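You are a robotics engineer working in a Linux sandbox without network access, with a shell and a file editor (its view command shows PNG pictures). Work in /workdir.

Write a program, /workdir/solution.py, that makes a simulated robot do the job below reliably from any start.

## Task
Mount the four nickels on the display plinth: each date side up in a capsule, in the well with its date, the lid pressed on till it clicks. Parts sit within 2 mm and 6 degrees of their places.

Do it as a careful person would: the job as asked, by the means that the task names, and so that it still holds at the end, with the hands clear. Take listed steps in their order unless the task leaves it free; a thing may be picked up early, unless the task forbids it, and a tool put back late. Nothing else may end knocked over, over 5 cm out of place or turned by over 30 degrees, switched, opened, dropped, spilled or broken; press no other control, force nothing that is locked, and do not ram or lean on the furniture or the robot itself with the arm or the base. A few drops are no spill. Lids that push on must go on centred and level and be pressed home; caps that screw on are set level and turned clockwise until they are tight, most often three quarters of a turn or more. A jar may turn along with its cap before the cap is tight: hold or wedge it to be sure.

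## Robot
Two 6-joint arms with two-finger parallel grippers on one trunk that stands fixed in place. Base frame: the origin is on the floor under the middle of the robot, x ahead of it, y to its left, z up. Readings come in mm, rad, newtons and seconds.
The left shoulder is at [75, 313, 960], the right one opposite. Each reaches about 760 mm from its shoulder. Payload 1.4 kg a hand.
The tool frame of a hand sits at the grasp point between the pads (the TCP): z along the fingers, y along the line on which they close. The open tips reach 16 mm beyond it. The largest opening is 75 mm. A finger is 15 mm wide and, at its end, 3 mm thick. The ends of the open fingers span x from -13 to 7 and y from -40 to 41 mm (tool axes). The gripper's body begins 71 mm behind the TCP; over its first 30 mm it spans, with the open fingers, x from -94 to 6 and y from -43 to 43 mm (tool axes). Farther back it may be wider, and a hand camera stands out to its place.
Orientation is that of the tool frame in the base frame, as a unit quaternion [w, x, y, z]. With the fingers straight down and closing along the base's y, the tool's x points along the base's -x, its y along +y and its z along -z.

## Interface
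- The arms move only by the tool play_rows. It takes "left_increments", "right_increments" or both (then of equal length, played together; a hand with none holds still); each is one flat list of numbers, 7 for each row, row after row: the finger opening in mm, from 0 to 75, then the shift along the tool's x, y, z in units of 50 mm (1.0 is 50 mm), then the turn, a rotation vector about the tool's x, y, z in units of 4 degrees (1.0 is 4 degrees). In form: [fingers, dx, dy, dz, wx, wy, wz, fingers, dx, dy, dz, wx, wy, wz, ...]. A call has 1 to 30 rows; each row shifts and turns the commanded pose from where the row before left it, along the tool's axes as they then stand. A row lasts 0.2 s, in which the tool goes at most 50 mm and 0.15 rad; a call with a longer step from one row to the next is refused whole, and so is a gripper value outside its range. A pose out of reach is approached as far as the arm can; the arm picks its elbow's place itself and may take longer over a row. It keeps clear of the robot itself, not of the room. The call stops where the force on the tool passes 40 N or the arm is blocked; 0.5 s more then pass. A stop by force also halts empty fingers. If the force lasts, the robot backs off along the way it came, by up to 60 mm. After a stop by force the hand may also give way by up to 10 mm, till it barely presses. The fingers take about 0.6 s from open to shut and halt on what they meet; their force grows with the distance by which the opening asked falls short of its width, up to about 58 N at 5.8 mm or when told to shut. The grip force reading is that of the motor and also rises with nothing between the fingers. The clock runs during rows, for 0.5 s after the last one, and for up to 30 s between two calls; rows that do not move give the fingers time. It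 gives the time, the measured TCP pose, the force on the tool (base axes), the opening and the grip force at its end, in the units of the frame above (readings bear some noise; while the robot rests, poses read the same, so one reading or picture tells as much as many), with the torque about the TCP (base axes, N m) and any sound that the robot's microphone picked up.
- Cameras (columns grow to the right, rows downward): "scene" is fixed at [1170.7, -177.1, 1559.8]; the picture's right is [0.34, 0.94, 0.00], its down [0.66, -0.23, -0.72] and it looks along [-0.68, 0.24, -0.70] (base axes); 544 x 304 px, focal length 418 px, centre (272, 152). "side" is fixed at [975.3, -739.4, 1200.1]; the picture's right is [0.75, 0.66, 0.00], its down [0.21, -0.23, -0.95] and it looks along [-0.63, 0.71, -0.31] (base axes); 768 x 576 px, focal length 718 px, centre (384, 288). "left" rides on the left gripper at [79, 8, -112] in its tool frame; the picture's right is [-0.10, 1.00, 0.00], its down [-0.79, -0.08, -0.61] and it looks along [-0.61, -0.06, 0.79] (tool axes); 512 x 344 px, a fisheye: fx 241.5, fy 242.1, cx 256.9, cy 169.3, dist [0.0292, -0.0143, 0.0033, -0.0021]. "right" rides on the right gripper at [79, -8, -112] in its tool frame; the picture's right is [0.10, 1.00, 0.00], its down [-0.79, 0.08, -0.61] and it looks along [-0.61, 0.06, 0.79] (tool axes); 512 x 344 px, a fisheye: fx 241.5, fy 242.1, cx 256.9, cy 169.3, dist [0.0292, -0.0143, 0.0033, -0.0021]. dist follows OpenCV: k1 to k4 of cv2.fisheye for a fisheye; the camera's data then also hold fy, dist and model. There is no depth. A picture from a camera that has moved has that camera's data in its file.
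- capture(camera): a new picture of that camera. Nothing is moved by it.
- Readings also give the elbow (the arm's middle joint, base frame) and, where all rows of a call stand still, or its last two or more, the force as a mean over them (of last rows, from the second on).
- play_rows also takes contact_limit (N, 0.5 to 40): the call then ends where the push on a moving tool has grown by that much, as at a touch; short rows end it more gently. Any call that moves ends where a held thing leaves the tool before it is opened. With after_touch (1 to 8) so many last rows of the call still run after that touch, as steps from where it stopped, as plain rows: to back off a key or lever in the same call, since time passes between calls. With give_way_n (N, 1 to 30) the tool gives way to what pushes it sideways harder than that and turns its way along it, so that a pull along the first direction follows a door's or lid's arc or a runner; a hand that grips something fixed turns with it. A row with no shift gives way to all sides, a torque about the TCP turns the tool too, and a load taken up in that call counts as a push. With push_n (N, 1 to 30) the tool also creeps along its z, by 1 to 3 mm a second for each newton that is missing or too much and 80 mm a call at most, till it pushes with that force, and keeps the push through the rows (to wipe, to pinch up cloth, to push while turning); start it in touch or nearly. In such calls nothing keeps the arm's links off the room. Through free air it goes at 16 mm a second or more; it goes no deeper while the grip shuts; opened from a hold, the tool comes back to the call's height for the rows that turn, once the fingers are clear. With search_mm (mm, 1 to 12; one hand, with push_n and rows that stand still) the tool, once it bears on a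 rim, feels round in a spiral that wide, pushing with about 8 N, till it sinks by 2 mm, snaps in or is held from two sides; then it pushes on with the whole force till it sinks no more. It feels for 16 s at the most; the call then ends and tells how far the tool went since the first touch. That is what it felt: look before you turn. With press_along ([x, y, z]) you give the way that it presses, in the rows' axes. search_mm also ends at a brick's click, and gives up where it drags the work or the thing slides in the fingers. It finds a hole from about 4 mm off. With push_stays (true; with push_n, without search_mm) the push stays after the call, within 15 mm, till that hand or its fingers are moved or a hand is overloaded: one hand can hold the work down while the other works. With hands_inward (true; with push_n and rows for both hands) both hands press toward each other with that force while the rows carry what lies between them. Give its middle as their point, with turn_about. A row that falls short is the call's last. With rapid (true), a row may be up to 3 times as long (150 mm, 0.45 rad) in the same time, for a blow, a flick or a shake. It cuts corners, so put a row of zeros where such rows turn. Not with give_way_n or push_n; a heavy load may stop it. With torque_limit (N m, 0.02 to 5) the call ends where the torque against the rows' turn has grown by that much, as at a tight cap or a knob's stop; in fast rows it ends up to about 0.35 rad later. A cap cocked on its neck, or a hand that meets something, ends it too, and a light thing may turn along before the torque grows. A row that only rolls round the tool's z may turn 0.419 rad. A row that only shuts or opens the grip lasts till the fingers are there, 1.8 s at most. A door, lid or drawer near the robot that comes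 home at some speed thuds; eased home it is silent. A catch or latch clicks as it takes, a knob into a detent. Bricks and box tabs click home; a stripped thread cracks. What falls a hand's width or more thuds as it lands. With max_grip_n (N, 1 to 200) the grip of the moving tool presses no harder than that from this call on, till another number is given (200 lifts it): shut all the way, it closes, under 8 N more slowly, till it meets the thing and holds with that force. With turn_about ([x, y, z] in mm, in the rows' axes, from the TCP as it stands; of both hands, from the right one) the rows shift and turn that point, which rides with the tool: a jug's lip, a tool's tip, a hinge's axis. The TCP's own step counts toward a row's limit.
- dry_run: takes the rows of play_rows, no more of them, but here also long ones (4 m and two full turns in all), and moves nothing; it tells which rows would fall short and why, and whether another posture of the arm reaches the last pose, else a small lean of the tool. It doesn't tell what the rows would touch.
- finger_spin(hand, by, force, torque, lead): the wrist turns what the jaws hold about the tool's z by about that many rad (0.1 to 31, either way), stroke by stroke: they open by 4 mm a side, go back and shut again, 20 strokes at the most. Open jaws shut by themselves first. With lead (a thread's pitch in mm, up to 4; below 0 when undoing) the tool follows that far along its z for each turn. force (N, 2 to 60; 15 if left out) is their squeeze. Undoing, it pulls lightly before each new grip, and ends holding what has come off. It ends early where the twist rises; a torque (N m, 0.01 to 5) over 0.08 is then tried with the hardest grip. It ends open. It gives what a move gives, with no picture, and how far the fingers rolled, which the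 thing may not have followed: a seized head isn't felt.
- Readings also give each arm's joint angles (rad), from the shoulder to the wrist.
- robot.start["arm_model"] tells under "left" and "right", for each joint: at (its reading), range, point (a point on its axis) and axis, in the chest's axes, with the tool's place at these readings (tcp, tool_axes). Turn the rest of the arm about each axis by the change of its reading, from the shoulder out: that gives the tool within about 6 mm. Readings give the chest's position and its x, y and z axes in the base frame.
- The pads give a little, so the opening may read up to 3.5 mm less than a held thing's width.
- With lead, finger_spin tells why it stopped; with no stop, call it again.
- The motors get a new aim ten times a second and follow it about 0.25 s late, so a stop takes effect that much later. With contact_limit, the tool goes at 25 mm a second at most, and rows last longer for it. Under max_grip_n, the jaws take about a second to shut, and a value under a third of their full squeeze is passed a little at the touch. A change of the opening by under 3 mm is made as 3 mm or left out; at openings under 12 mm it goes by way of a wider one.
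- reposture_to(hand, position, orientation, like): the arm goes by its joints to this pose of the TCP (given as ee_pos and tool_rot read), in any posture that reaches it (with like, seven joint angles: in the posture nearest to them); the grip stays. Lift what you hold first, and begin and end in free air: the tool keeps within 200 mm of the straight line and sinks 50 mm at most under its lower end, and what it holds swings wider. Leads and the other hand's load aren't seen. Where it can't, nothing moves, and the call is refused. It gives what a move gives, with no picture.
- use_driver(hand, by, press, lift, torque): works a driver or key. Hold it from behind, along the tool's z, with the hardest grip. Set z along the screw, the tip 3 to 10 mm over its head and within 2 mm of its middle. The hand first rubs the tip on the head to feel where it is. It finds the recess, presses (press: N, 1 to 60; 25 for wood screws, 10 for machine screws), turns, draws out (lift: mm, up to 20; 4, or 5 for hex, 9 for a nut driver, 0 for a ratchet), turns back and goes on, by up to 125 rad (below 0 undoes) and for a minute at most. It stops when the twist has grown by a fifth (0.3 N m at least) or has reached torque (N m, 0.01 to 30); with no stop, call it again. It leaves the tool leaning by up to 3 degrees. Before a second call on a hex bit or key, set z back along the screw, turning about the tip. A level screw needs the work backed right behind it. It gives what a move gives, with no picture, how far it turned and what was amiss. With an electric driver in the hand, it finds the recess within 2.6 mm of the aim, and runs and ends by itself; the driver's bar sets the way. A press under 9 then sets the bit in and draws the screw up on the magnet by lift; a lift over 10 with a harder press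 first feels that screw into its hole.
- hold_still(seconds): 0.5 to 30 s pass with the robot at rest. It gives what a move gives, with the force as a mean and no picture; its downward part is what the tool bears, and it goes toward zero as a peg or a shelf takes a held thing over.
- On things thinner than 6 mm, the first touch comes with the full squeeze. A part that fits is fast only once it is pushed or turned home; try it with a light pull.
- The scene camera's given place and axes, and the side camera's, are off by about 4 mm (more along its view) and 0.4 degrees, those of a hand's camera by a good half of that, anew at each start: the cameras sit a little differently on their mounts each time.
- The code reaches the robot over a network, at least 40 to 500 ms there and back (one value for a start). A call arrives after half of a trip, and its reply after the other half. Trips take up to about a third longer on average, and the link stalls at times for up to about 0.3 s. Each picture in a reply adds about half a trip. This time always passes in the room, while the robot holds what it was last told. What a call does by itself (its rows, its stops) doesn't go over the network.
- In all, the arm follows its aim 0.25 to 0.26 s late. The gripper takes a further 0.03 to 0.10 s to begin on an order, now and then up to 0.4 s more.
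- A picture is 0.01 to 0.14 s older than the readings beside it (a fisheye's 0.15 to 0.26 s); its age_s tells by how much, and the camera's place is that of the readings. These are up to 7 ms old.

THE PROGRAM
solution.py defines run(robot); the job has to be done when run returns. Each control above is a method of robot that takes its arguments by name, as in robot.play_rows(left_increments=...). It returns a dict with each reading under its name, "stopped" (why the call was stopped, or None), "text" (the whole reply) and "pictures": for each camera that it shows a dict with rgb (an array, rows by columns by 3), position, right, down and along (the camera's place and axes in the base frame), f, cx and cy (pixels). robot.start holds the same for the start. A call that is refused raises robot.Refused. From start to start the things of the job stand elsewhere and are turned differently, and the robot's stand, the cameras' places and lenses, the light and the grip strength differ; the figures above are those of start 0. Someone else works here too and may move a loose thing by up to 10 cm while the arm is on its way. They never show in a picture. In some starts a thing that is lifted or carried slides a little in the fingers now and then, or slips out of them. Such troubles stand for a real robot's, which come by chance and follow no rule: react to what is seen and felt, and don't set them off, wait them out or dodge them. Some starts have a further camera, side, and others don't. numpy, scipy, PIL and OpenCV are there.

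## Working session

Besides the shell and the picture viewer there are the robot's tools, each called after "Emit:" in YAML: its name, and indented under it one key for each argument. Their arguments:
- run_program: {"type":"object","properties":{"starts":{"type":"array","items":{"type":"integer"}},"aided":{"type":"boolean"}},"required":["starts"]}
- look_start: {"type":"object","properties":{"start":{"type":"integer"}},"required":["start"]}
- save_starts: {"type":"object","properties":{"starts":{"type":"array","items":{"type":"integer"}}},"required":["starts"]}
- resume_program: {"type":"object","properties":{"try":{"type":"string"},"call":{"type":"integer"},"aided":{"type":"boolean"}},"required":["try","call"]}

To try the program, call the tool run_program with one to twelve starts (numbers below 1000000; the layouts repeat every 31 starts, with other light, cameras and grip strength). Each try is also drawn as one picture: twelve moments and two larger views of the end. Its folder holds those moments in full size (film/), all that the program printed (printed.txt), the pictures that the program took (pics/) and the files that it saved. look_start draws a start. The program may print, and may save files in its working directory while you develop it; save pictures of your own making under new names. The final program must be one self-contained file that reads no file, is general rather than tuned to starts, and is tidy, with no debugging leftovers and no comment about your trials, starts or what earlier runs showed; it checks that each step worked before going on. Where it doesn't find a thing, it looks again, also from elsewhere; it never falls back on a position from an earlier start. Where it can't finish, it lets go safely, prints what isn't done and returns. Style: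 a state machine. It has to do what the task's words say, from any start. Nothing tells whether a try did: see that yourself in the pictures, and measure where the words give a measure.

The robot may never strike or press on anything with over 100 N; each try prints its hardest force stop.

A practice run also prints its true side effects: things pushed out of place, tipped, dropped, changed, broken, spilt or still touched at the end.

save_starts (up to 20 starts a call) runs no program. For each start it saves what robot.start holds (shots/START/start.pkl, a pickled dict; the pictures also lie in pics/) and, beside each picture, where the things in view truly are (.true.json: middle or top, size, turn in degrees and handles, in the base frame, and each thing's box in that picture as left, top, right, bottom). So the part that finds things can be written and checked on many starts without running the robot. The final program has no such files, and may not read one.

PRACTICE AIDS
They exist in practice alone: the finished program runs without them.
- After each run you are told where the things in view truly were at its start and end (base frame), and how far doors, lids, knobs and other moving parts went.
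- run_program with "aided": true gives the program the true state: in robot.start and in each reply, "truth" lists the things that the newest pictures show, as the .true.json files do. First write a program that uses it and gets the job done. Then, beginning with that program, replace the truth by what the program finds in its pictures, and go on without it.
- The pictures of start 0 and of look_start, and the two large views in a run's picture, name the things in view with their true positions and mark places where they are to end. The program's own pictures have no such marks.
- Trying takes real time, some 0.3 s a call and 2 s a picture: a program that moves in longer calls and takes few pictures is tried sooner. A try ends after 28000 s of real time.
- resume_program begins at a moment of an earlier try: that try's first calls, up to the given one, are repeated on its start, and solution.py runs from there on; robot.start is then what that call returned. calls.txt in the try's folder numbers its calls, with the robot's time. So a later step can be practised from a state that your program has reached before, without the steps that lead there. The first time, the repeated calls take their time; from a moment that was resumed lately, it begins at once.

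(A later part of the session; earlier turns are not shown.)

```bash
cd /workdir; cat src/f_world.py src/g_plan.py src/y_dev.py
```

```text
# ------------------------------------------------------------------ keeping track of boards and parts

def find_boards(view, camera, boards, others):
    """Searches a picture for boards one after another; gives the score and the pose of each."""
    unmasked, found = view.hidden.copy(), {}
    for board in others:
        view.hide(transform(inverse(camera) @ board.pose, board.hull()), 1)
    for board in boards:
        yaws = np.radians(np.arange(0, 360, 4))
        if not board.labels and len(board.parts) == len(SQUARE):
            yaws = yaws[:45]
        found[board] = search(view, camera, board.edges(from_afar=True), (520, 0, TABLE_HEIGHT), 450, yaws, 3.5)
        view.hide(transform(inverse(camera) @ found[board][1], board.hull()), 1)
    view.hidden = unmasked
    return found


def follow(view, board, pose, span, turn):
    """The pose of a board that a fixed camera sees within span and turn degrees of pose; None if it does not show."""
    yaws = flat(pose)[2] + np.radians(np.arange(-turn, turn + 1, 2))
    pose = search(view, view.pose, board.edges(from_afar=True), pose[:3, 3], span, yaws, 3.0)[1]
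    fit = Fit([(view, board.edges(), inverse(view.pose) @ pose)], [5, 5, 1e-3, 1e-5, 1e-5, 0.05], (4, 3, 2, 2))
    say("  follow", board.name, fit.count, fit.share)  # DEV
    return level(*flat(pose @ fit.motion)) if fit.count > 70 and fit.share > 0.6 else None


def fit_board(arm, board, view, guesses, rough):
    """The best fit of a board to a hand's picture from some guesses, and its pose in the camera's frame."""
    spread, reaches = ([8, 8, 8, 0.03, 0.03, 0.05], (9, 7, 5, 3, 2, 2)) if rough else ([2, 2, 2, 0.01, 0.01, 0.01], (5, 3, 2, 2))
    fits = [(Fit([(view, board.edges(), guess)], spread, reaches, transform(inverse(arm.mount @ guess), arm.tip)), guess)
            for guess in guesses]
    fit, guess = max(fits, key=lambda found: found[0].count * found[0].share)
    return fit, guess @ fit.motion


def locate(arm, board, view, span=0, turn=15):
    """Fits the board in a hand's picture, and corrects the arm's bias and the board's pose to agree with it.

    With a span, the board is first searched for that far from its last pose and turned by up to turn degrees.
    """
    def guess(camera):
        yaws = flat(board.pose)[2] + np.radians(np.arange(-turn, turn + 1, 3))
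        return inverse(camera) @ search(view, camera, board.edges(from_afar=True), board.pose[:3, 3], span, yaws, 3.0)[1]

    expected = inverse(arm.camera()) @ board.pose
    if span:
        fit, seen = fit_board(arm, board, view, [guess(arm.camera()), expected], True)
        if fit.share < 0.8 and not arm.sure and turn < 45:
            wrists = np.radians([*itertools.product(range(-9, 13, 3), (-4, 0, 4))])
            fit, seen = fit_board(arm, board, view, [guess(arm.camera(wrist)) for wrist in wrists], True)
        if board.labels:
            fit, seen = fit_board(arm, board, view, [seen @ frame(k * (ROW[1] - ROW[0])) for k in range(-2, 3)], True)
    else:
        fit, seen = fit_board(arm, board, view, [expected], False)
    trace("locate", arm, board, fit)  # DEV
    tip = inverse(arm.mount @ seen) @ frame(arm.tip)
    surprise = difference(board.pose @ tip, arm.pose())
    moved = (length(surprise[:2]) > 30 or abs(surprise[5]) > 0.17) if arm.sure else length(surprise[:2]) > 55
    say("  surprise", surprise[:3], np.degrees(surprise[3:]), moved) if span else 0  # DEV
    if fit.count < (70 if moved else 30) or fit.share < (0.7 if moved or span and fit.count < 60 else 0.5):
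        return False
    looseness = 20 if moved else 0.3 if arm.stance.tilt > 0 else 1
    weights = np.r_[np.array([1, 1, 1, 2, 2, 2.5]) * (0.015 if span else 0.005), np.array([5, 5, 0.01]) * looseness]
    for _ in range(4):
        pose, jacobian = arm.chain.forward(arm.now(), arm.tip)
        lever = np.cross(UP, pose[:3, 3] - board.pose[:3, 3])
        slope = np.c_[jacobian, -np.eye(6)[:, :2], -np.r_[lever, UP]]
        change = weights * (np.linalg.pinv(slope * weights) @ difference(board.pose @ tip, pose))
        arm.bias = arm.bias + change[:6]
        board.pose = level(*flat(board.pose) + change[6:])
    arm.sure = True
    return True


def note_dates(arm, board, view):
    """Keeps a flattened picture, free of shading, of each label that shows wholly and sharper than before."""
    grid = np.stack(np.meshgrid(np.arange(-20.5, 20.6, 0.25), np.arange(7.5, -7.6, -0.25), 0), -1)[:, :, 0]
    for k, label in enumerate(board.labels):
        pixels = view.project(transform(inverse(arm.camera()) @ board.pose, grid + label))
        scale = np.linalg.svd([(pixels[0, -1] - pixels[0, 0]) / 41, (pixels[-1, 0] - pixels[0, 0]) / 15])[1][1]
        if scale > board.dates[k][0] and view.shows(pixels).all():
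            shade = view.sample(pixels).mean(2)
            shade /= cv2.GaussianBlur(cv2.dilate(shade, np.ones((15, 15))), (0, 0), 8)
            board.dates[k] = (scale, shade - cv2.GaussianBlur(shade, (0, 0), 6))


def pair_dates(plinth, coin_board):
    """For each well the number of the coin label that looks like its own, and the lead over the next best pairing."""
    if any(patch is None for _, patch in plinth.dates + coin_board.dates):
        return None, 0
    likeness = np.array([[cv2.matchTemplate(coin, well[6:-6, 8:-8], cv2.TM_CCOEFF_NORMED).max()
                          for _, coin in coin_board.dates] for _, well in plinth.dates])
    wells = range(len(ROW))
    ranked = sorted((likeness[wells, order].sum(), order) for order in itertools.permutations(wells))
    say("DATES", ranked[-1][1], ranked[-1][0] - ranked[-2][0], likeness[wells, ranked[-1][1]], np.array([s for s, _ in plinth.dates + coin_board.dates]))  # DEV
    return ranked[-1][1], ranked[-1][0] - ranked[-2][0]


def sight(arm, part, view):
    """Refines a part's place on its board; tells whether it is there. The height of a stray part follows from its size."""
    to_camera = inverse(arm.camera()) @ part.board.pose @ frame(part.place)
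    spread = [3, 3, 8, 0.1, 0.1, 1e-5] if part.board.name == "table" else [3, 3, 1e-3, 1e-5, 1e-5, 1e-5]
    fit = Fit([(view, part.kind.edges, to_camera)], spread, (5, 3, 2, 2))
    trace("sight", arm, part, fit)  # DEV
    if fit.count < 0.4 * len(part.kind.edges) or fit.share < 0.55 or not -7 < part.place[2] + fit.state[2] < 32:
        return False
    part.place = part.place + fit.state[:3]
    return True


def scan(arm, part, view, span):
    """Searches for a part within span of its place, and takes it to be where it is found; tells whether it is."""
    camera, place, centre = arm.camera(), part.place, part.position()
    for _ in range(3):
        score, pose = max((search(view, camera, look, centre, span, [0], 1.5) for look in part.kind.looks), key=lambda found: found[0])
        part.place = transform(inverse(part.board.pose), pose[:3, 3])
        say("  scan", score, part.place)  # DEV
        if score > 0.15 and sight(arm, part, view):
            return True
        view.hide(transform(inverse(camera) @ pose, part.kind.hull()), 0)
    part.place = place
    return False


def sight_held(arm, view):
    """Refines where the held part sits between the fingers; tells whether it is there."""
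    to_camera = inverse(arm.mount) @ frame(arm.held_at, arm.stance.level)
    fit = Fit([(view, arm.held.kind.edges, to_camera)], [3, 0.5, 1e-3, 1e-5, 1e-5, 1e-5], (5, 3, 2, 2))
    trace("held", arm, arm.held, fit)  # DEV
    if fit.count < 12 or fit.share < 0.55:
        return False
    arm.held_at = arm.held_at + arm.stance.level @ fit.state[:3]
    return True


# ------------------------------------------------------------------ where to slide the plinth when a well is out of reach
# Poses are (x, y, yaw) as the scene camera sees them.

GYRATION = 80.0         # turns the plinth's yaw into a length
ALLOWED_SHIFT, ALLOWED_TURN = 50.0, np.radians(30)
COMFORT = 12.0          # a margin beyond which nothing is gained
CELL, SHIFT_CELLS, RIM_CELLS, TURNS = 4.0, 48, 30, np.radians(np.arange(-93, 94, 3))


def leeway(home, x, y, yaw):
    """How far a pose lies inside what still counts as the plinth's own place."""
    return np.minimum(ALLOWED_SHIFT - np.hypot(x - home[0], y - home[1]),
                      GYRATION * (ALLOWED_TURN - np.abs(wrap(yaw - home[2]))))


def apart(pose, other):
    gap = difference(pose, other)
    return length((*gap[:2], GYRATION * gap[5]))


class Need:
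    """What a slide is for: to bring each of some seats into a circle of reach, with the plinth at home or anywhere."""

    def __init__(self, seats, circles, home, stay_home):
        self.seats, self.circles, self.home, self.stay_home = seats, circles, home, stay_home

    def margin(self, x, y, yaw):
        margin = np.minimum(leeway(self.home, x, y, yaw) if self.stay_home else np.inf, np.full_like(x, COMFORT))
        for seat in self.seats:
            spot = x + 1j * y + np.exp(1j * yaw) * complex(*seat[:2])
            margin = np.minimum(margin, np.max([radius - np.abs(spot - complex(*centre[:2])) for centre, radius in self.circles], 0))
        return margin


class Room:
    """The free table around the plinth: where there is no board and the picture shows no sharp edge."""

    def __init__(self, view, poses):
        plinth, self.start = next((board, flat(pose)) for board, pose in poses.items() if board.name == "plinth")
        self.middle = SHIFT_CELLS + RIM_CELLS
        axis = np.arange(-self.middle, self.middle + 1) * CELL
        ground = np.stack(np.meshgrid(axis + self.start[0], axis + self.start[1], TABLE_HEIGHT, indexing="ij"), -1)[:, :, 0]
        taken = np.zeros(ground.shape[:2], bool)
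        for board, pose in poses.items():
            view.hide(transform(inverse(view.pose) @ pose, board.hull()), 6)
            if board is not plinth:
                taken |= (np.abs(transform(inverse(pose), ground)[..., :2]) < board.size / 2).all(-1)
        pixels = view.project(transform(inverse(view.pose), ground))
        shade = cv2.GaussianBlur(np.log(view.sample(pixels) + 30), (0, 0), 0.8)
        taken |= (np.hypot(*np.gradient(shade, axis=(0, 1))).max(2) > 0.16) & view.shows(pixels)
        self.gap = np.maximum(ndimage.distance_transform_edt(~taken) - 0.5, 0) * CELL
        self.rim = polyline(np.array(plinth.hull())[[0, 2, 6, 4, 0]], ANY, 0, spacing=7, inset=0)[:, :3]

    def gap_at(self, points):
        cells = ((points[..., :2] - self.start[:2]) / CELL).round().astype(int) + self.middle
        return self.gap[tuple(np.clip(cells, 0, 2 * self.middle).T)]

    def best_pose(self, need):
        """The margin and the pose, at the end of a free straight slide, that meets a need best."""
        side = 2 * SHIFT_CELLS + 1
        gaps = np.full((len(TURNS), side, side), np.inf)
        for layer, turn in zip(gaps, TURNS):
            for i, j in (transform(frame(turn=(self.start[2] + turn) * UP), self.rim)[:, :2] / CELL).round().astype(int):
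                np.minimum(layer, self.gap[RIM_CELLS + i:, RIM_CELLS + j:][:side, :side], out=layer)
        origin = np.array([len(TURNS) // 2, SHIFT_CELLS, SHIFT_CELLS])[:, None]
        steps = np.indices(gaps.shape).reshape(3, -1) - origin
        x, y, yaw = self.start[:, None] + steps[[1, 2, 0]] * np.array([CELL, CELL, TURNS[1] - TURNS[0]])[:, None]
        margin, home = need.margin(x, y, yaw), need.home
        wanted = np.clip(gaps[tuple(origin)], 3, COMFORT)
        for share in np.linspace(0, 1, 17)[1:]:
            gap = gaps[tuple(origin + (share * steps).round().astype(int))]
            margin = np.minimum(margin, np.where(gap > 0, COMFORT * gap / wanted, -np.inf))
        best = np.argmax(margin - 0.04 * (np.hypot(x - home[0], y - home[1]) + GYRATION * np.abs(wrap(yaw - home[2]))))
        return margin[best], np.array([x[best], y[best], yaw[best]])


class Pinch:
    """A hold on the plinth: one finger in an empty well, the other on the outside, toward side."""

    def __init__(self, arm, seat, side, plinth):
        outer = np.where(side, side * np.r_[plinth.size / 2, 0], seat)
        inner = seat + WELL_RADIUS * side
        self.arm, self.side, self.width = arm, side, length(outer - inner)
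        self.place, self.outside = (inner + outer) / 2 + (PLINTH_TOP - WELL_DEPTH) * UP, outer + 12 * side

    def stance(self, pose, tilt_degrees):
        """The stance that holds the plinth at pose, with some reach to spare; None if there is none."""
        away = (transform(pose, self.place) - self.arm.base) * (1, 1, 0)
        yaw = heading(away) + wrap(2 * (heading(pose[:3, :3] @ self.side) + np.pi / 2 - heading(away))) / 2
        return self.arm.stance_for(transform(pose, self.place) + 8 * away / length(away), yaw, tilt_degrees)


# DEV-BEGIN
import pickle
np.set_printoptions(precision=2, suppress=True, linewidth=220)
LOG = []
OUT = []
TRUTH = [None]


class Fatal(Exception):
    pass


def say(*words):
    OUT.append(" ".join(str(np.round(w, 2)) if isinstance(w, (float, np.ndarray)) else str(w) for w in words))


def trace(kind, arm, *more):
    r = arm.reading
    entry = dict(kind=kind, hand=arm.hand, aim=arm.aim.copy(), q=arm.joints(), bias=arm.bias.copy(), mount=arm.mount, tool=arm.pose((0, 0, 0)),
                 opening=arm.read("opening"), t=r["time_s"], trim=arm.trim.copy())
    if kind in ("play", "reposture"):
        extra = [l for l in r["text"].split("\n") if not l.startswith(("left_", "right_", "chest", "time_s")) and "joints allow" not in l]
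        say(" ", kind, arm.hand[0], r["time_s"], "tip", arm.pose()[:3, 3], "lag", (1e3 * (arm.aim - arm.joints())).round(1), "F", arm.read("contact_force"),
            "op", arm.read("opening"), arm.read("finger_force"), r["stopped"] or "", *extra)
    elif kind == "picture":
        entry["reply"] = more[0]
        TRUTH[:] = [more[0].get("truth")]
        entry["n"] = sum(e["kind"] == "picture" for e in LOG)
        say("  picture", entry["n"])
    elif kind == "locate":
        entry.update(board=more[0].name, pose=more[0].pose.copy(), edges=more[0].edges(), held=arm.held and arm.held.kind.name, held_at=arm.held_at)
        say("  locate", more[0].name, more[1].count, more[1].share, more[1].state[:3], np.degrees(more[1].state[3:6]), more[1].state[6:10])
    elif kind in ("sight", "held"):
        entry.update(part=more[0].kind.name, place=more[0].place.copy(), pose=more[0].board.pose.copy(), held_at=arm.held_at, tilt=arm.stance.tilt)
        say("  " + kind, more[0].kind.name, more[1].count, more[1].share, more[1].state[:2], more[1].state[8:10], "->", more[0].place + more[1].state[:3])
    elif kind == "calibrate":
        say("  calibrate", more[0].share, more[0].state[:3], more[0].state[6])
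    LOG.append(entry)


def truth(part):
    """(dz, tilt) of the true thing of the part's kind nearest to where it is believed to be, and its offset from the plinth's well."""
    t = TRUTH[0]
    if not t:
        return ""
    t = t["things"] if isinstance(t, dict) else t
    key = {"capsule": "coin capsule", "coin": "nickel", "lid": "capsule lid"}[part.kind.name]
    c = [x for x in t if key in x["name"]]
    if not c:
        return "truth: none"
    x = min(c, key=lambda x: length(x["centre"] - part.position()))
    if part.board.name == "table":
        return f"truth {x['name']} {x['centre']} tilt {x.get('tilt')}"
    p = [x for x in t if x["name"] == "display plinth"]
    o = ""
    if p and part.board.name == "plinth":
        o = (transform(inverse(level(*p[0]["centre"][:2], np.radians(p[0]["yaw"]))), x["centre"]) - min(ROW, key=lambda r: length(r - part.place)))[:2].round(1)
    return f"truth {x['name']} z {x['centre'][2] - 760} tilt {x.get('tilt')} {o}"


INJECT = []


def inject(job):
    """Test faults: an offset of the release, or a drop at a share of the way."""
    e = job.errand
    if not INJECT or e.board is not job.plinth:
        return 0
    what = INJECT.pop(0)
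    say("INJECT", what)
    if what is None:
        return 0
    if what[0] == "drop":
        a = e.arm
        goal = transform(e.board.pose, e.place + (what[2], what[3], 0))
        a.travel(a.pose()[:3, 3] * (1 - what[1]) + goal * what[1], CARRY_HEIGHT)
        a.grip(e.part.kind.gape)
        raise Trouble("dropped for a test")
    return np.r_[what, 0]


class Counted:
    """The robot, with its calls counted for checkpoints."""
    def __init__(self, robot):
        self.robot, self.start, self.Refused, self.calls = robot, robot.start, robot.Refused, 0

    def __getattr__(self, name):
        if name.startswith("__"):
        def call(**k):
            self.calls += 1
            return getattr(self.robot, name)(**k)
        return call

    def __reduce__(self):
        return (int, (self.calls,))


def checkpoint(job, state=None):
    if isinstance(job.robot, Counted):
        say("@", job.robot.calls, state and state.__name__)
        job.resume = state and state.__name__
        pickle.dump(job, open(f"job{job.robot.calls}.pkl", "wb"))


def restore(robot, path):
    job = pickle.load(open(path, "rb"))
    robot.calls = job.robot
    for holder in [job] + job.arms:
        holder.robot = robot
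    return job


def dump():
    for e in LOG:
        if "reply" in e:
            e["reply"] = dict(pictures={k: dict(p, rgb=cv2.imencode(".jpg", p["rgb"], [1, 97, cv2.IMWRITE_JPEG_SAMPLING_FACTOR, 0x111111])[1]) for k, p in e["reply"]["pictures"].items()},
                              truth=e["reply"].get("truth"))
    pickle.dump(LOG, open("log.pkl", "wb"))
    open("out.txt", "w").write("\n".join(OUT) + "\n")
# DEV-END
```

```bash
cd /workdir; sed -n 1,300p src/h_job.py
```

```text
# ------------------------------------------------------------------ the job

CARRY_HEIGHT = TABLE_HEIGHT + 58
CHECK_HEIGHT = TABLE_HEIGHT + 40
HIGH = TABLE_HEIGHT + 130
STROKE = 14.0           # of the plinth, between two looks
PATIENCE = 7            # setbacks in a row before a well, or the job, is given up


class Well:
    def __init__(self, seat):
        self.seat, self.coin, self.stack = seat, None, []
        self.clicked = self.closed = self.given_up = False

    def wants(self):
        return (CAPSULE, COIN, LID, None)[len(self.stack)]

    def place_for(self, kind):
        """Capsules go in the middle of the well, the rest in the middle of the capsule."""
        return np.r_[(self.seat if kind is CAPSULE else self.stack[0].place)[:2], kind.ends]


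class Errand:
    """One part's way with one arm: to its well, or to a place where it can be taken up again."""

    def __init__(self, arm, part, well, board, place):
        self.arm, self.part, self.well, self.board, self.place = arm, part, well, board, place
        self.nudges, self.missed_at = 0, None
        self.sought = self.pressed = False


class Job:
    """The state machine: each state is a method that gives the next one."""

    def __init__(self, robot):
        self.robot = robot
        self.arms = [Arm(robot, "left"), Arm(robot, "right")]
        self.boards = [Board(name) for name in ("plinth", "coin", "capsule", "lid")]
        self.plinth, self.coin_board = self.boards[:2]
        self.table = Board("table")     # carries the parts that have strayed
        self.table.pose = level(0, 0, 0)
        self.coins = list(self.coin_board.parts)
        self.wells = [Well(seat) for seat in ROW]
        self.seen = {}                  # the boards' poses as the scene camera gives them
        self.home = self.handle = self.active = self.errand = None
        self.calibrated = False
        self.slides = self.setbacks = 0     # since the job last got further

    def parts(self):
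        return [part for board in self.boards + [self.table] for part in board.parts]

    # ---- moving about

    def retract(self, arm):
        arm.travel(arm.toward(arm.pose()[:3, 3], 440), max(CARRY_HEIGHT, arm.pose()[2, 3]))
        arm.rise(TABLE_HEIGHT + 150)
        arm.realign()

    def park(self):
        arm, self.active = self.active, None
        if arm:
            self.retract(arm)
            arm.use(UPRIGHT)
            arm.move(arm.joints_for(np.array([250, arm.base[1] + 20 * arm.side, TABLE_HEIGHT + 200])))

    def ready(self, arm, stance):
        """Parks the other arm and brings this one into a stance."""
        if self.active is not arm:
            self.park()
        elif arm.stance is not stance:
            self.retract(arm)
        self.active = arm
        if arm.stance is not stance:
            away = (arm.pose()[:3, 3] - arm.base) * (1, 1, 0)
            arm.use(stance)
            arm.move(arm.joints_for(arm.base * (1, 1, 0) + away * 420 / length(away) + HIGH * UP))

    def look(self, arm, board, span=0, doubtful=None):
        """A hand's picture in which the board has been located, leaving a doubtful part aside; None if it is not there."""
        view = arm.view()
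        if board is self.table:
            return view
        bare = view.hidden.copy()
        if arm.held:
            view.hide(transform(inverse(arm.mount) @ frame(arm.held_at, arm.stance.level), arm.held.kind.hull()))
        if doubtful:
            view.hide(transform(inverse(arm.camera()) @ frame(doubtful.position()), doubtful.kind.hull()), 6)
        if not (locate(arm, board, view, span) or not span and locate(arm, board, view, 15, 3)):
            return None
        note_dates(arm, board, view)
        view.hidden = bare
        return view

    def find(self, arm, board):
        """Looks for a board from high above: from several sides of where it was, then all over the table."""
        last = board.pose
        arm.rise(HIGH)
        for offset in ((0, 70, 0), (-70, 0, 0), (0, -70, 0)):
            arm.travel(last[:3, 3] + np.multiply(offset, (1, arm.side, 1)), HIGH + 20)
            if locate(arm, board, arm.view(), 150, 90 if board.labels else 44):
                return
        for y in (-150, 50, 250) if self.setbacks else ():
            board.pose = level(540, y * arm.side, flat(last)[2])
            arm.travel(board.pose[:3, 3], HIGH + 20)
            if locate(arm, board, arm.view(), 200, 180):
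                return
        board.pose = last
        raise Trouble(f"the {board.name} board is not seen")

    def visit(self, arm, board, place):
        """Brings the tip over a place of a board and sees where the board is."""
        for _ in range(5):
            expected, low = transform(board.pose, place), arm.sure
            arm.travel(expected, CARRY_HEIGHT if low else HIGH)
            view = self.look(arm, board, 110)
            if view is None:
                self.find(arm, board)
            elif low and length(transform(board.pose, place) - expected) < 25:
                return view
        raise Trouble(f"the {board.name} board is not seen steadily")

    def steer(self, arm, board, place, across, heights, point=None):
        """Settles until the camera sees the tip, or another point of the tool, near enough to a place of the board."""
        def near():
            miss[:] = arm.pose(point)[:3, 3] - transform(board.pose, place)
            say("MISS", miss @ board.pose[:3, :3])  # DEV
            return length(miss[:2]) < across + slack and heights[0] - slack < miss[2] < heights[1] + slack

        miss = np.zeros(3)
        for attempt in range(20):
            slack = 0.04 * attempt
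            arm.settle(transform(board.pose, place), point)
            found = near()
            if found:
                view = self.look(arm, board)
                if view is None:
                    raise Trouble(f"the {board.name} board is no longer seen")
                found = near()
            arm.trim -= max(0.25, 0.7 / (1 + attempt)) * miss * (1, 1, not heights[0] < miss[2] < heights[1] or across > 3)
            if found:
                return view
        raise Trouble("the hand does not settle")

    def picture(self, camera):
        reply = self.robot.capture(camera=camera)
        trace("picture", self.arms[0], reply)  # DEV
        return View(reply["pictures"][camera])

    def spare(self, position):
        return max(arm.spare(position) for arm in self.arms)

    def well_spare(self, well):
        return self.spare(transform(self.plinth.pose, well.seat))

    # ---- states: finding things

    def survey(self):
        view = View(self.robot.start["pictures"]["scene"])
        orders = (self.boards, self.boards[:2] + self.boards[:1:-1])
        found = max((find_boards(view, view.pose, order, []) for order in orders),
                    key=lambda found: sum(score for score, _ in found.values()))
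        for board, (score, pose) in found.items():
            board.pose = self.seen[board] = pose
        return self.calibrate

    def calibrate(self):
        """Finds where each hand's camera sits, with a light board behind the dark fingers."""
        for arm in sorted(self.arms, key=lambda arm: arm.spare(self.plinth.pose[:3, 3])):
            self.ready(arm, OVERHEAD)
            tries = []
            for board in sorted(self.boards[1:], key=lambda board: -arm.spare(board.pose[:3, 3])):
                arm.travel(board.pose[:3, 3], HIGH)
                tries.append(arm.calibrate())
                if tries[-1][0] > 0.8:
                    break
            arm.mount = max(tries, key=lambda found: found[0])[1]
        self.calibrated = True
        return self.inspect

    def inspect(self):
        """Sees with a hand's camera where the plinth lies for the arms."""
        arm = max(self.arms, key=lambda arm: arm.spare(self.plinth.pose[:3, 3]))
        self.ready(arm, OVERHEAD)
        arm.opening = 75.0
        self.visit(arm, self.plinth, PLINTH_TOP * UP)
        return self.decide

    def read_dates(self):
        """Pairs each well with the coin whose label looks the same."""
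        for sharpness, offset in ((0.9, 35), (1.2, -30), (1.4, 20)):
            for board, k in itertools.product((self.plinth, self.coin_board), (1, 2, 0, 3)):
                if board.dates[k][0] < sharpness:
                    place = board.labels[k] + (0, offset, 0)
                    arm = max(self.arms, key=lambda arm: min(arm.spare(transform(board.pose, place)), 0) + (arm is self.active))
                    self.ready(arm, OVERHEAD)
                    arm.opening = 75.0
                    self.visit(arm, board, place)
            order, lead = pair_dates(self.plinth, self.coin_board)
            if lead > 0.15:
                for well, k in zip(self.wells, order):
                    well.coin = self.coins[k]
                return self.decide
        raise Trouble("the dates cannot be read")

    # ---- states: choosing the next step

    def decide(self):
        self.errand = None
        for arm in self.arms:
            arm.measure_reach()
        waiting = self.waiting()
        say("DECIDE", [round(arm.reach) for arm in self.arms], [round(self.well_spare(well)) for well in self.wells])  # DEV
        if not waiting:
            return self.finish
        least = -9 if self.slides or any(well.stack for well in waiting) else 0
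        astray = self.home is not None and leeway(self.home, *flat(self.seen[self.plinth])) < 3
        work = [well for well in waiting if well is not self.handle or not (astray or self.well_spare(well) < least)]
        if not work or any(self.well_spare(well) < least for well in work):
            return self.slide
        if self.wells[0].coin is None:
            return self.read_dates
        options = [option for well in work for option in self.options(well)]
        if not options:
            work[0].given_up = self.setbacks > 2
            raise Trouble(f"no {work[0].wants().name} is within reach")
        self.errand = min(options, key=lambda option: option[0])[1]
        return self.pick if self.errand.well.wants() else self.press

    def waiting(self):
        return [well for well in self.wells if not (well.closed or well.given_up)]

    def reaching(self, position):
        """The arms that reach a position with ease, else the one that just does."""
        return [arm for arm in self.arms if arm.spare(position) >= np.clip(self.spare(position), -RESERVE, 0)]

    def options(self, well):
        """The errands that bring the well's next part to it or nearer, each with its rank."""
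        kind, workers = well.wants(), self.reaching(transform(self.plinth.pose, well.seat))
        if kind is None:
            for arm in workers:
                yield (-1, arm is not self.active), Errand(arm, well.stack[-1], well, self.plinth, well.place_for(LID))
        for part in self.parts():
            if part.kind is not kind or part.board is self.plinth or kind is COIN and part is not well.coin or any(
                    other.place[2] + other.kind.hollow > part.place[2] + 1 for other in part.board.parts_at(part.place) if other is not part):
                continue
            for arm in self.reaching(part.position()):
                ease = (arm is not self.active, self.well_spare(well), -arm.spare(part.position()))
                if arm in workers:
                    yield (part.board.name == kind.name, *ease), Errand(arm, part, well, self.plinth, well.place_for(kind))
                    continue
                for seat in ROW:
                    shared = min(other.spare(transform(self.coin_board.pose, seat)) for other in self.arms)
                    below = self.coin_board.parts_at(seat)
                    if shared > 0 and (not below or kind is not COIN and all(other.kind is COIN for other in below)):
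                        top = PEDESTAL_TOP + sum(other.kind.height for other in below)
                        yield (2 + len(below), *ease, -shared), Errand(arm, part, well, self.coin_board, seat + (top - kind.hollow) * UP)

    # ---- states: handling parts

    def pick(self):
        arm, part = self.errand.arm, self.errand.part
        kind, board = part.kind, part.board
        say("PICK", kind.name, arm.hand, board.name, part.place, "spare", arm.spare(part.position()))  # DEV
        self.ready(arm, OVERHEAD)
        arm.opening = kind.gape
        view = self.visit(arm, board, part.place)
        seen = scan(arm, part, view, 25) if board is self.table else sight(arm, part, view)
        if arm.spare(part.position()) < -RESERVE:
            raise Trouble(f"the {kind.name} is out of reach")
        seen |= sight(arm, part, self.steer(arm, board, part.place + (kind.height + 7) * UP, 4, (-4, 4)))
        for again in (True, True, False) if seen and board is not self.table else (False,):
            if board is self.table:
                sight(arm, part, self.steer(arm, board, part.place + 3 * UP, 1.2, (-3, 3)))
                arm.touch(part.position(), 1.5)
                part.place[2] = arm.pose()[2, 3] - TABLE_HEIGHT
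            else:
                sight(arm, part, self.steer(arm, board, part.place + kind.grip * UP, 1.5, (-1.0, 0.6)))
            arm.grip(0, max_grip_n=20)
            arm.held_at = transform(inverse(arm.pose((0, 0, 0))), part.position()) * (1, 0, 1)
            say("HELD", arm.stance.level.T @ (arm.held_at - arm.tip), arm.read("opening"), truth(part))  # DEV
            if arm.grips(kind) and not (again and arm.held_height() + kind.grip > 2):
                arm.held, arm.clicked = part, False
                board.parts.remove(part)
                arm.rise(CARRY_HEIGHT)
                return self.put
            arm.grip(kind.gape)
        board.parts.remove(part)
        self.errand.missed_at = part.position()
        raise Trouble(f"the {kind.name} is not gripped")

    def put(self):
        errand = self.errand
        arm, part, board, place = errand.arm, errand.part, errand.board, errand.place
        mounts = board is self.plinth
        release = np.r_[place[:2], part.kind.released + arm.held_height() if mounts else place[2] + 0.7]
        say("PUT", part.kind.name, arm.hand, board.name, release, "spare", arm.spare(transform(board.pose, place)))  # DEV
        self.ready(arm, OVERHEAD)
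        release = release + inject(self)  # DEV
```

```bash
cd /workdir; sed -n 301,600p src/h_job.py; cat w/e.sh w/f.sh w/ed.py w/sh.py
```

```text
        sight_held(arm, self.visit(arm, board, place))
        if arm.spare(transform(board.pose, place)) < -RESERVE and board is not part.board:
            self.setbacks += 1
            return self.put_back
        sight_held(arm, self.steer(arm, board, release + 9 * UP, 4, (-4, 4), arm.held_at))
        self.steer(arm, board, release, 0.6 if mounts else 1.2, (-2.0, 1.0), arm.held_at)
        arm.held = None
        part.lay(board, place)
        arm.grip(part.kind.gape)
        arm.rise(CHECK_HEIGHT)
        return self.check

    def put_back(self):
        errand = self.errand
        self.errand = Errand(errand.arm, errand.part, errand.well, errand.part.board, errand.part.place)
        return self.put

    def check(self):
        """Sees whether the part that was let go lies in its seat."""
        errand = self.errand
        arm, part, board, well = errand.arm, errand.part, errand.board, errand.well
        self.ready(arm, OVERHEAD)
        arm.opening = part.kind.gape
        near = length(arm.pose()[:3, 3] - part.position()) < 45
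        view = near and self.look(arm, board, doubtful=part) or self.visit(arm, board, part.place)
        if board is self.plinth and part.kind is COIN and sight(arm, well.stack[0], view):
            errand.place = well.place_for(COIN)
        seen = sight(arm, part, view) or scan(arm, part, view, 14)
        off = length((part.place - errand.place)[:2])
        say("CHECK", part.kind.name, seen, part.place - errand.place, truth(part))  # DEV
        if not seen and not errand.sought:
            board.parts.remove(part)
            errand.missed_at = part.position()
            return self.seek
        if board is self.plinth:
            well.clicked |= arm.clicked and part.kind is LID
            well.stack = [other for other in well.stack if other is not part]
            askew = off > (1.5 if errand.nudges else part.kind.snug if seen else -1) and not well.clicked
            if askew and errand.nudges < 4 and arm.spare(part.position()) > -RESERVE:
                return self.nudge
            if off < 2.5:
                well.stack.append(part)
                well.closed = errand.pressed
                if well.closed or part.kind is not LID:
                    self.slides = self.setbacks = 0
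                return self.decide
        if board is self.plinth or off > 7:
            board.parts.remove(part)
            part.lay(self.table, part.position() - TABLE_HEIGHT * UP)
            raise Trouble(f"the {part.kind.name} does not sit in its place")
        return self.decide

    def nudge(self):
        """Rubs a part that may lie askew toward its seat, with the shut fingertips on its middle."""
        errand = self.errand
        arm, part = errand.arm, errand.part
        errand.nudges += 1
        arm.opening = 3.0
        self.steer(arm, self.plinth, part.place + (part.kind.face + 8) * UP, 2, (-2.5, 2.5))
        middle = part.position() + part.kind.face * UP
        gap = (transform(self.plinth.pose, errand.place) - middle) * (1, 1, 0)
        way = gap / max(length(gap), 0.5)
        arm.touch(middle, 2)
        aim = arm.exert(arm.joints_for(arm.pose()[:3, 3] + gap + way), way - 2 * UP)
        arm.play([*np.linspace(arm.aim, aim, 7), aim])
        say("NUDGE", gap, arm.pose()[:3, 3] - middle)  # DEV
        arm.rise(CHECK_HEIGHT)
        arm.grip(part.kind.gape)
        part.place = (part.place + errand.place) / 2 if length(gap) > 3 else errand.place
        return self.check

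    def press(self):
        """Presses the lid home with the shut fingertips, harder until it clicks."""
        arm, well = self.errand.arm, self.errand.well
        top = well.place_for(LID) + LID.face * UP
        if arm is not self.active or length(arm.pose()[:3, 3] - transform(self.plinth.pose, top)) > 40:
            self.ready(arm, OVERHEAD)
            self.visit(arm, self.plinth, top)
        arm.opening, arm.clicked = 3.0, well.clicked
        self.steer(arm, self.plinth, top + 7 * UP, 1.5, (-2.5, 2.5))
        joints = arm.joints_for(transform(self.plinth.pose, top))
        way = 0.4 * arm.pose()[:3, 2] * (1, 1, 0) - UP
        for force in (1, 6, 10, 13, 16, 19, 22):
            aim = arm.exert(joints, force * way)
            arm.play(arm.ramp([aim], 6) + [aim])
            if arm.clicked and force > 12:
                break
        say("PRESS", force, arm.clicked, (1e3 * (arm.aim - arm.joints())).round())  # DEV
        arm.move(joints, pace=10)
        arm.rise(CHECK_HEIGHT)
        if not arm.clicked:
            raise Trouble("the lid does not click")
        well.clicked, self.errand.pressed = True, True
        arm.grip(LID.gape)
        return self.check

    # ---- states: sliding the plinth

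    def overview(self):
        """Parks the arms and follows the boards with the scene camera. The plinth's own place moves with it when another moves it."""
        self.park()
        view = self.picture("scene")
        for board in self.boards:
            poses = (follow(view, board, self.seen[board], span, turn) for span, turn in ((25, 6), (140, 44), (400, 180)))
            pose = next((pose for pose in poses if pose is not None), None)
            if pose is None:
                continue
            if board is self.plinth and self.home is not None and apart(pose, self.seen[board]) > 25:
                self.home = self.home + flat(pose) - flat(self.seen[board])
            if apart(pose, board.pose) > 40:
                board.pose = pose
            self.seen[board] = pose
        return view

    def slide(self):
        """Slides the plinth to where the arms reach the wells that wait; if they can, near its own place."""
        plinth = self.plinth
        self.slides += 1
        room = Room(self.overview(), self.seen)
        self.home = room.start if self.home is None else self.home
        offset = room.start - flat(plinth.pose)
        circles = [(arm.base[:2] + offset[:2], arm.reach) for arm in self.arms]
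        waiting = self.waiting()
        empty = [well for well in waiting if not plinth.parts_at(well.seat)]
        if not empty:
            raise Trouble("no empty well is left to hold the plinth by")
        need = Need([well.seat for well in waiting], circles, self.home, True)
        margin, goal = room.best_pose(need)
        if margin < 6 and len(waiting) > 1:
            self.handle = self.handle or max(empty, key=lambda well: self.spare(transform(level(*self.home), well.seat)))
            need = Need([well.seat for well in waiting if well is not self.handle], circles, self.home, False)
            margin, goal = room.best_pose(need)
        say("SLIDE", margin, (goal - room.start) * (1, 1, 57.3), "offset", offset)  # DEV
        if margin < -5 or self.slides > 8:
            raise Trouble("the plinth cannot be slid into reach")
        pinch, stance = self.choose_pinch(empty, [level(*pose - offset) for pose in np.linspace(room.start, goal, 7)], room)
        arm = pinch.arm
        self.ready(arm, stance)
        arm.opening = pinch.width + 20
        self.visit(arm, plinth, pinch.place)
        self.steer(arm, plinth, pinch.place + 16 * UP, 4, (-4, 4))
        self.steer(arm, plinth, pinch.place + 6 * UP, 2.5, (-2, 2))
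        arm.touch(transform(plinth.pose, pinch.place), 1.5)
        arm.grip(0, max_grip_n=45)
        say("PINCH", arm.hand, pinch.place, pinch.width, np.degrees(stance.tilt), stance.roll, arm.read("opening"))  # DEV
        try:
            self.tow(arm, pinch, goal, lambda pose: need.margin(*pose) > min(margin - 2, 9))
            arm.move(arm.now(), pace=10)
            arm.grip(pinch.width + 14)
        except (Trouble, self.robot.Refused) as trouble:
            print(f"The hold on the plinth ended early: {trouble}")
            say("TOW", trouble)  # DEV
            arm.grip(arm.read("opening") + 14)
        arm.rise(CARRY_HEIGHT)
        home, self.home = self.home, None
        self.overview()
        self.home, plinth.pose = home, level(*flat(self.seen[plinth]) - offset)
        say("SLID", need.margin(*flat(self.seen[plinth])), leeway(home, *flat(self.seen[plinth])))  # DEV
        return self.slide if need.margin(*flat(self.seen[plinth])) < min(margin - 5, 4) else self.inspect

    def choose_pinch(self, empty, path, room):
        """The hold that lasts longest along the path, and the stance that takes it."""
        best = ((0,), None, None)
        for arm, well, tilt in itertools.product(self.arms, empty, (42, 46, 36)):
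            for side in [(0, -1, 0)] + [(np.sign(well.seat[0]), 0, 0)] * (well in self.wells[::len(ROW) - 1]):
                pinch = Pinch(arm, well.seat, np.array(side, float), self.plinth)
                stances = list(itertools.takewhile(bool, (pinch.stance(pose, tilt) for pose in path)))
                if len(stances) > 1 and room.gap_at(transform(level(*room.start), pinch.outside)) > 0:
                    merit = (len(stances), pinch.width > 20, tilt == 42, -abs(stances[0].roll))
                    best = max(best, (merit, pinch, stances[0]), key=lambda option: option[0])
        if best[1] is None:
            raise Trouble("the plinth is out of reach")
        return best[1:]

    def tow(self, arm, pinch, goal, enough):
        """Draws the held plinth straight toward goal, stroke by stroke, until it is far enough or the arm cannot follow."""
        def left():
            gap = goal - flat(self.seen[self.plinth])
            return np.r_[gap[:2], GYRATION * wrap(gap[2])]

        plinth, pull, whole, height, blind = self.plinth, 4.0, left(), arm.pose()[2, 3], 0
        for _ in range(int(length(whole) / 7) + 8):
            before, seen, hand = left(), self.seen[plinth], arm.pose()
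            if enough(flat(seen)) or length(before) < 3 or blind > 3 or not -7 < arm.read("opening") - pinch.width < 4:
                break
            step = before - whole * max(0, (before @ whole / length(whole) - STROKE) / length(whole))
            way = step / length(step)
            target = level(*flat(plinth.pose) + step / (1, 1, GYRATION)) @ inverse(plinth.pose) @ hand
            joints = arm.chain.solve(frame((*target[:2, 3], height), tool_turn(heading(target[:3, 2]), arm.stance.tilt)),
                                     arm.now(), arm.tip)
            if joints is None or not arm.chain.allows(joints - arm.bias, 0.2):
                break
            force = pull * way * (1, 1, 0)
            torque = (pull * GYRATION * way[2] + np.cross(plinth.pose[:3, 3] - hand[:3, 3], force)[2]) * UP
            aim = arm.exert(joints, force - 0.7 * UP, torque)
            arm.play(arm.ramp([aim], 8) + [aim])
            carried = [level(*pose[:2, 3], heading(pose[:3, 2])) for pose in (arm.pose(), hand)]
            expected = level(*flat(seen) + flat(carried[0] @ inverse(carried[1]) @ plinth.pose) - flat(plinth.pose))
            view = self.picture("scene")
            for hull in arm.limbs():
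                view.hide(transform(inverse(view.pose), hull))
            found = follow(view, plinth, expected, 22, 10)
            self.seen[plinth], blind = (expected, blind + 1) if found is None else (found, 0)
            plinth.pose = level(*flat(plinth.pose) + flat(self.seen[plinth]) - flat(seen))
            say("TOW", pull, step, before - left(), "blind", blind, (flat(expected) - flat(self.seen[plinth])) * (1, 1, 80),  # DEV
                "z", arm.pose()[2, 3] - height, (1e3 * (arm.aim - arm.joints())).round())  # DEV
            pull = np.clip(pull + 0.08 * (step - (before - left())) @ way + 0.4 * (length(before - left()) < 2), 2, 8.5)

    # ---- states: after trouble

    def recover(self):
        """Gets the hand free, then takes the work up again or gives it up."""
        arm, errand = self.active, self.errand
        if arm:
            if arm.held and not arm.grips(arm.held.kind):
                errand.missed_at, arm.held = arm.pose(arm.held_at)[:3, 3], None
            if not arm.held and arm.read("opening") > 8:
                arm.grip(min(75, arm.read("opening") + 10))
            arm.rise(max(CARRY_HEIGHT, arm.pose()[2, 3]))
            if arm.adrift:
                self.retract(arm)
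        holds = arm and arm.held
        if self.setbacks > PATIENCE:
            if errand is None or errand.well.given_up:
                return self.finish
            errand.well.given_up, self.setbacks = True, 0
            return self.put_back if holds else self.decide
        if self.setbacks % 2 == 0 or errand is None:
            self.overview()
        if holds:
            return self.put
        if errand is None:
            return self.inspect if self.calibrated else self.calibrate
        if errand.part not in self.parts():
            return self.seek
        return self.check if errand.part.board is errand.board is not self.table else self.decide

    def seek(self):
        """Looks for a part that has gone astray: around where it was missed, then farther out."""
        errand = self.errand
        arm, part, missed_at = errand.arm, errand.part, errand.missed_at
        errand.sought = True
        self.ready(arm, OVERHEAD)
        arm.opening = 75.0
        known = [(other.board, other.place, other.kind) for other in self.parts()]
        known += [(self.boards[-1], seat + (LID.waits + 1) * UP, COIN) for seat in SQUARE]     # posts as wide as a coin
        views = [(0, 0, 70)] + [(70 * np.cos(angle), 70 * np.sin(angle), 110) for angle in np.radians(np.arange(0, 360, 60))]
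        for *offset, span in views:
            arm.travel(missed_at + (*offset, 0), HIGH - 30)
            view = arm.view()
            for board in self.boards:
                if length((board.pose - arm.pose())[:2, 3]) < 170:
                    locate(arm, board, view, 25, 6)
            for board, place, kind in known:
                view.hide(transform(inverse(arm.camera()) @ board.pose @ frame(place), kind.hull()), 2)
            stray = Part(part.kind, self.table, (*missed_at[:2] + offset, BOARD_TOP))
            if scan(arm, stray, view, span):
                say("FOUND", stray.place, truth(stray))  # DEV
                for board, place, within in ((errand.board, errand.place, 9), (part.board, part.place, 4)):
                    there = transform(inverse(board.pose), stray.position())
                    if board is not self.table and length((there - place)[:2]) < within and there[2] > place[2] - 8:
                        part.lay(board, (*there[:2], place[2]))
                        return self.check if board is errand.board else self.decide
                part.lay(self.table, stray.place)
                return self.decide
        if length((missed_at - transform(errand.board.pose, errand.place))[:2]) < 12:
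            part.lay(errand.board, errand.place)
            return self.check
        raise Trouble(f"the {part.kind.name} is not found")

    # ---- states: the end

    def finish(self):
        """Lays down what a hand may still hold, and clears the hands."""
        arm = self.active
        if arm and arm.held:
            self.retract(arm)
            arm.touch(arm.pose()[:3, 3] * (1, 1, 0) + (TABLE_HEIGHT + 10) * UP, 2)
            kind, arm.held = arm.held.kind, None
            arm.grip(kind.gape)
            arm.rise(CARRY_HEIGHT)
        self.park()
        say("DONE")  # DEV
        return None

    def report(self):
        for number, well in enumerate(self.wells, 1):
            if not well.closed:
                lack = f"has no {well.wants().name}" if well.wants() else "has a lid that is not pressed home"
                print(f"Not done: well {number} {lack}.")
        if self.home is not None and leeway(self.home, *flat(self.seen[self.plinth])) < 0:
            print("Not done: the plinth is not back in its place.")
        if all(well.closed for well in self.wells):
            print("All four nickels are mounted.")
# events of a run: sh w/e.sh RUNPREFIX [pattern]
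for d in /workdir/runs/$1*; do echo "== $d"; awk '/^  picture/{n=$2;next} /^@/{c=$2;next} /^MISS/{m++;l=$0;next} /^  (play|reposture)/{if($0~/stopped|heard/){sub(/lag.*\] F/,"F");print "   " substr($0,1,200)};next} /^  /{if($0~/^  (locate|sight|held|follow|calibrate|surprise|restless)/)next} {if(m){$0=$0 " (" m " " substr(l,5) ")"};m=0;gsub(/  +/," ");gsub(/\[ /,"[");print "@" c "/" n " " $0}' $d/out.txt | grep -a "${2:-.}" | cut -c1-220; done
sh /workdir/w/e.sh $1 | grep -av "DECIDE\|  scan\|PICK [a-z]* [a-z]* \(cap\|coin\|lid\)\|PUT\|DATES\|INJECT None\|dropped for\|HELD.*z 2[01].0 tilt 0\|heard: snap\|^@.* TOW [0-9]" | sed 's/truth/T/;s/ spare.*//;s/np.float64//g;s/\(\.[0-9]\)[0-9]*/\1/g;s/coin capsule/cap/;s/capsule lid/lid/' | cut -c1-${2:-130}
def sub(f,a,b,n=1):
    f='/workdir/src/'+f; s=open(f).read()
    assert s.count(a)>=1,(f,a)
    assert n==0 or s.count(a)==n,(f,a,s.count(a))
    open(f,'w').write(s.replace(a,b))
def between(f,a,b,new):
    f='/workdir/src/'+f; s=open(f).read()
    i=s.index(a); j=s.index(b,i) if b else len(s)
    open(f,'w').write(s[:i]+new+s[j:])
# montage of logged pictures: python sh.py RUN crop scale cols idx...
import sys,glob,pickle,cv2,numpy as np
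from off import load
L=[e for e in load(sys.argv[1]) if e['kind']=='picture']
crop={'full':(0,344,0,512),'top':(0,230,0,512),'tip':(85,185,197,317),'mid':(50,200,157,357)}[sys.argv[2]];sc=float(sys.argv[3]);cols=int(sys.argv[4]);T=[]
idx=[]
for a in sys.argv[5:]:
    idx+=list(range(*map(int,a.split(':')))) if ':' in a else [int(a)]
for i in idx:
    p=list(L[i]['reply']['pictures'].values())[0];im=cv2.resize(p['rgb'][crop[0]:crop[1],crop[2]:crop[3],::-1],None,fx=sc,fy=sc,interpolation=cv2.INTER_CUBIC)
    cv2.putText(im,str(i),(3,14),0,.5,(0,255,0));T.append(im)
while len(T)%cols:T.append(T[0]*0)
cv2.imwrite('/workdir/w/m.png',np.vstack([np.hstack(T[i:i+cols]) for i in range(0,len(T),cols)]))
```

```bash
cd /workdir; ls -t w/*.py | head -5; cat w/t16.py; cat w/off.py; sh w/f.sh 028_start152 | head -70
```

```text
w/lib.py
w/drv.py
w/hook.py
w/p4.py
w/t16.py
from off import *
L=load('026_start3');E=[e for e in L if e['kind']=='play'];e=E[-1]
pl=[x for x in L if x['kind']=='locate'][-1]['pose'];true=level(587,-70,np.radians(138))
T=true@inverse(pl)@e['tool'];print(T,flat(pl))
P=transform(inverse(T),circle((594,-231,784),17.3,ANY,0,count=8)[:,:3]);print(P)
# offline helpers on logged runs
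import sys,glob,pickle;sys.path.insert(0,'/workdir/w')
from lib import *
def load(run):
    L=pickle.load(open(sorted(glob.glob(f'/workdir/runs/{run}*'),key=len)[0]+'/log.pkl','rb'))
    for e in L:
        for p in e.get('reply',{}).get('pictures',{}).values():
            if p['rgb'].ndim<3:p['rgb']=cv2.imdecode(p['rgb'],1)
    return L
def masked(e,held=None,level=None):
    v=View(list(e['reply']['pictures'].values())[0])
    for hull in [(h+(0,e['opening']/2,0))*(1,s,1) for h in FINGER_HULLS for s in(-1,1)]+[BODY_HULL]: v.hide(transform(inverse(e['mount']),hull))
    if held: v.hide(transform(inverse(e['mount'])@frame(held[1],level),{'capsule':CAPSULE,'coin':COIN,'lid':LID}[held[0]].hull()))
    return v
def pairs(L):
    out={}
    for e in L:
        if e['kind']=='picture': p=e
        if e['kind']=='locate': out[p['n']]=(p,e)
    return out
def draw(v,fit,k=0,sc=3,box=None):
    im=cv2.resize(np.clip(v.lens['rgb'][...,::-1]*1.0,0,255).astype(np.uint8),None,fx=sc,fy=sc,interpolation=cv2.INTER_CUBIC)
    px,out,st,vis=fit.found[k]
    for p,o,s,w,r in zip(px,out,st,vis,fit.residual):
        if w: cv2.circle(im,tuple(((p+o*r+.5)*sc).round().astype(int).tolist()),1,(0,255,0) if abs(r)<.7 and s>0 else (0,0,255),-1)
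    return im if box is None else im[box[0]*sc:box[1]*sc,box[2]*sc:box[3]*sc]
== /workdir/runs/028_start152
@23/8 SLIDE 12.0 [-96. -136. 0.] offset [-0.8 -2.9 -0.0]
@23/12 PINCH right [97.9 12. 15.9 ] 14.1 42.0 0.3 11.5 (4 [1.3 0.5 -0.9])
@23/28 SLID 10.8 -114.5
@84/38 HELD [-0.5 0. -1.8] 29.8 (8 [-0.6 0. -0.0])
@111/42 CHECK capsule True [-0.7 0.2 0. ] T cap z 24.0 tilt 0 (5 [-0.4 0.5 -0.4])
@112/45 HELD [0.3 0. -2.0] 30.1 (6 [-0.2 1.0 0.4])
@144/50 CHECK capsule True [0.1 0.0 -0. ] T cap z 18.0 tilt 0 [-0. -0.1] (14 [0.3 -0.6 -0.6])
@145/53 HELD [0.5 0. 1.3] 20.1 (11 [0.4 0.7 -0.4 ])
@177/58 CHECK coin True [0.2 -0.2 0. ] T old nickel z 19.0 tilt 0 [0.1 -1. ] (13 [0.4 0.4 -0.4])
@178/61 HELD [0.4 0. 0.8] 34.1 (4 [0.4 -0.0 -0.0])
@202/67 CHECK lid True [-0.4 -0.3 0. ] T lid z 22.0 tilt 0 [-0.9 -1.2] (12 [-0.6 0.2 1.1])
@203/68 PRESS 13 True [14. 100. 47. 63. 106. 2.] (6 [-0.4 -0.9 -1.7])
@203/69 PRESSED True [-0.6 -0.4] T lid z 21.0 tilt 0 [-0.9 -1.2]
@216/73 HELD [-0.2 0. -1.9] 30.1 (7 [0.1 1.2 -0.1])
@240/77 CHECK capsule True [-0.0 0.0 0. ] T cap z 22.0 tilt 0 (5 [0.6 0.4 -0.4])
@241/81 HELD [-1.3 0. 0.9] 30.1 (10 [0.3 -0.4 -1.0])
@241/83 HELD [1.2 0. -5.6] 29.1 (11 [0.5 -0.4 -1.2 ])
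@286/88 CHECK capsule True [-0.4 -0.5 -0. ] T cap z 18.0 tilt 0 [-0.5 -1. ] (10 [0.4 0.6 1.1])
@287/92 HELD [-0.1 0. 1.3] 19.8 (8 [-0.1 -1. -0.3])
@313/96 CHECK coin True [-0.0 0.0 0. ] T dark war nickel z 19.0 tilt 0 [-0.6 -0. ] (10 [0.2 0.6 -0.0])
@314/99 HELD [-1.2 0. 0.9] 34.1 (4 [-0.6 0.2 -0.2])
@338/104 CHECK lid True [-0.1 0. 0. ] T lid z 22.0 tilt 0 [-1.5 -1.2] (12 [-0.5 -0.0 -0.5])
@339/105 PRESS 13 True [13. 94. 49. 58. 100. 2.] (3 [-0.6 -0.1 -0.8])
@339/106 PRESSED True [-0.5 -0.4] T lid z 21.0 tilt 0 [-1.5 -1.2]
@349/109 HELD [-0.7 0. -2.0] 30.1 (6 [-0.4 0.3 0.5])
@371/113 CHECK capsule True [-2.9 -0.2 0. ] T cap z 22.0 tilt 0 (4 [0.5 0.6 -0.8])
@372/116 HELD [0.5 0. -1.3] 30.4 (4 [0.3 0.6 -0.2])
@400/120 CHECK capsule True [-0.6 -0.5 -0. ] T cap z 18.0 tilt 0 [-1.2 -1. ] (12 [-0.2 0.2 -0.7])
@401/124 HELD [-0.3 0. 1.7 ] 20.1 (10 [1.2 0.1 -0.5 ])
@431/129 CHECK coin True [-1.5 -0.6 -0. ] T shiny nickel z 20.0 tilt 0 (8 [0.2 -0.0 -0.8])
@432/132 HELD [-0.8 0. 0.6] 20.1 (6 [1.2 -0.4 0.2])
@456/136 CHECK coin True [-0.0 -0.1 0. ] T shiny nickel z 19.0 tilt 0 [-1.2 -1. ] (6 [-0.4 0.0 0.2])
@457/139 HELD [1.1 0. 0.6] 34.1 (5 [-0.1 -1.0 0.2])
@481/144 CHECK lid True [0.5 -0.1 0. ] T lid z 22.0 tilt 0 [-0.2 -0.9] (11 [0.2 -0.5 0.1])
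@482/145 PRESS 13 True [12. 93. 41. 70. 99. -2.] (4 [-0.7 0.9 0.4])
@482/146 PRESSED True [-0.4 -0.7] T lid z 21.0 tilt 0 [-0.2 -0.9]
@493/147 SLIDE 8.3 [56. 120. -21.] offset [-2.9 -9.0 -0.0]
@493/151 PINCH right [75. -21.9 15.9 ] 36.1 42.0 -1.4 33.5 (4 [0.8 -0.9 -1.0])
@493/162 SLID 7.7 9.0
@540/167 HELD [0.7 0. -3.1] 30.1 (8 [0.7 0.1 0.3])
@567/172 CHECK capsule True [0.4 -0.2 -0. ] T cap z 22.0 tilt 0 (7 [1.0 0.2 1.0])
@568/175 HELD [-0.9 0. -2.0] 29.8 (4 [0.9 0.2 0.2])
@595/180 CHECK capsule True [0.1 -0.2 -0. ] T cap z 18.0 tilt 0 [-0.2 0.6] (11 [-0.3 0.6 -0.8])
@596/183 HELD [0.1 0. 0.9] 19.8 (11 [0.4 0.5 0.2])
@620/187 CHECK coin True [0.0 -0.1 0. ] T modern nickel z 19.0 tilt 0 [-0.2 0.6] (5 [-0.2 0.4 0.1])
@621/190 HELD [-0.9 0. 0.8] 34.1 (4 [-0.7 0.9 0.0])
@644/195 CHECK lid True [0.7 -0.5 0. ] T lid z 22.0 tilt 0 [0.3 -0.3] (11 [0.4 -0.3 -0.4])
@645/196 PRESS 13 True [14. 101. 46. 62. 109. -2.] (5 [0.3 -0.8 2. ])
@645/197 PRESSED True [-0.3 -0.8] T lid z 22.0 tilt 0 [-1. 0.1]
@645/197 DONE
```

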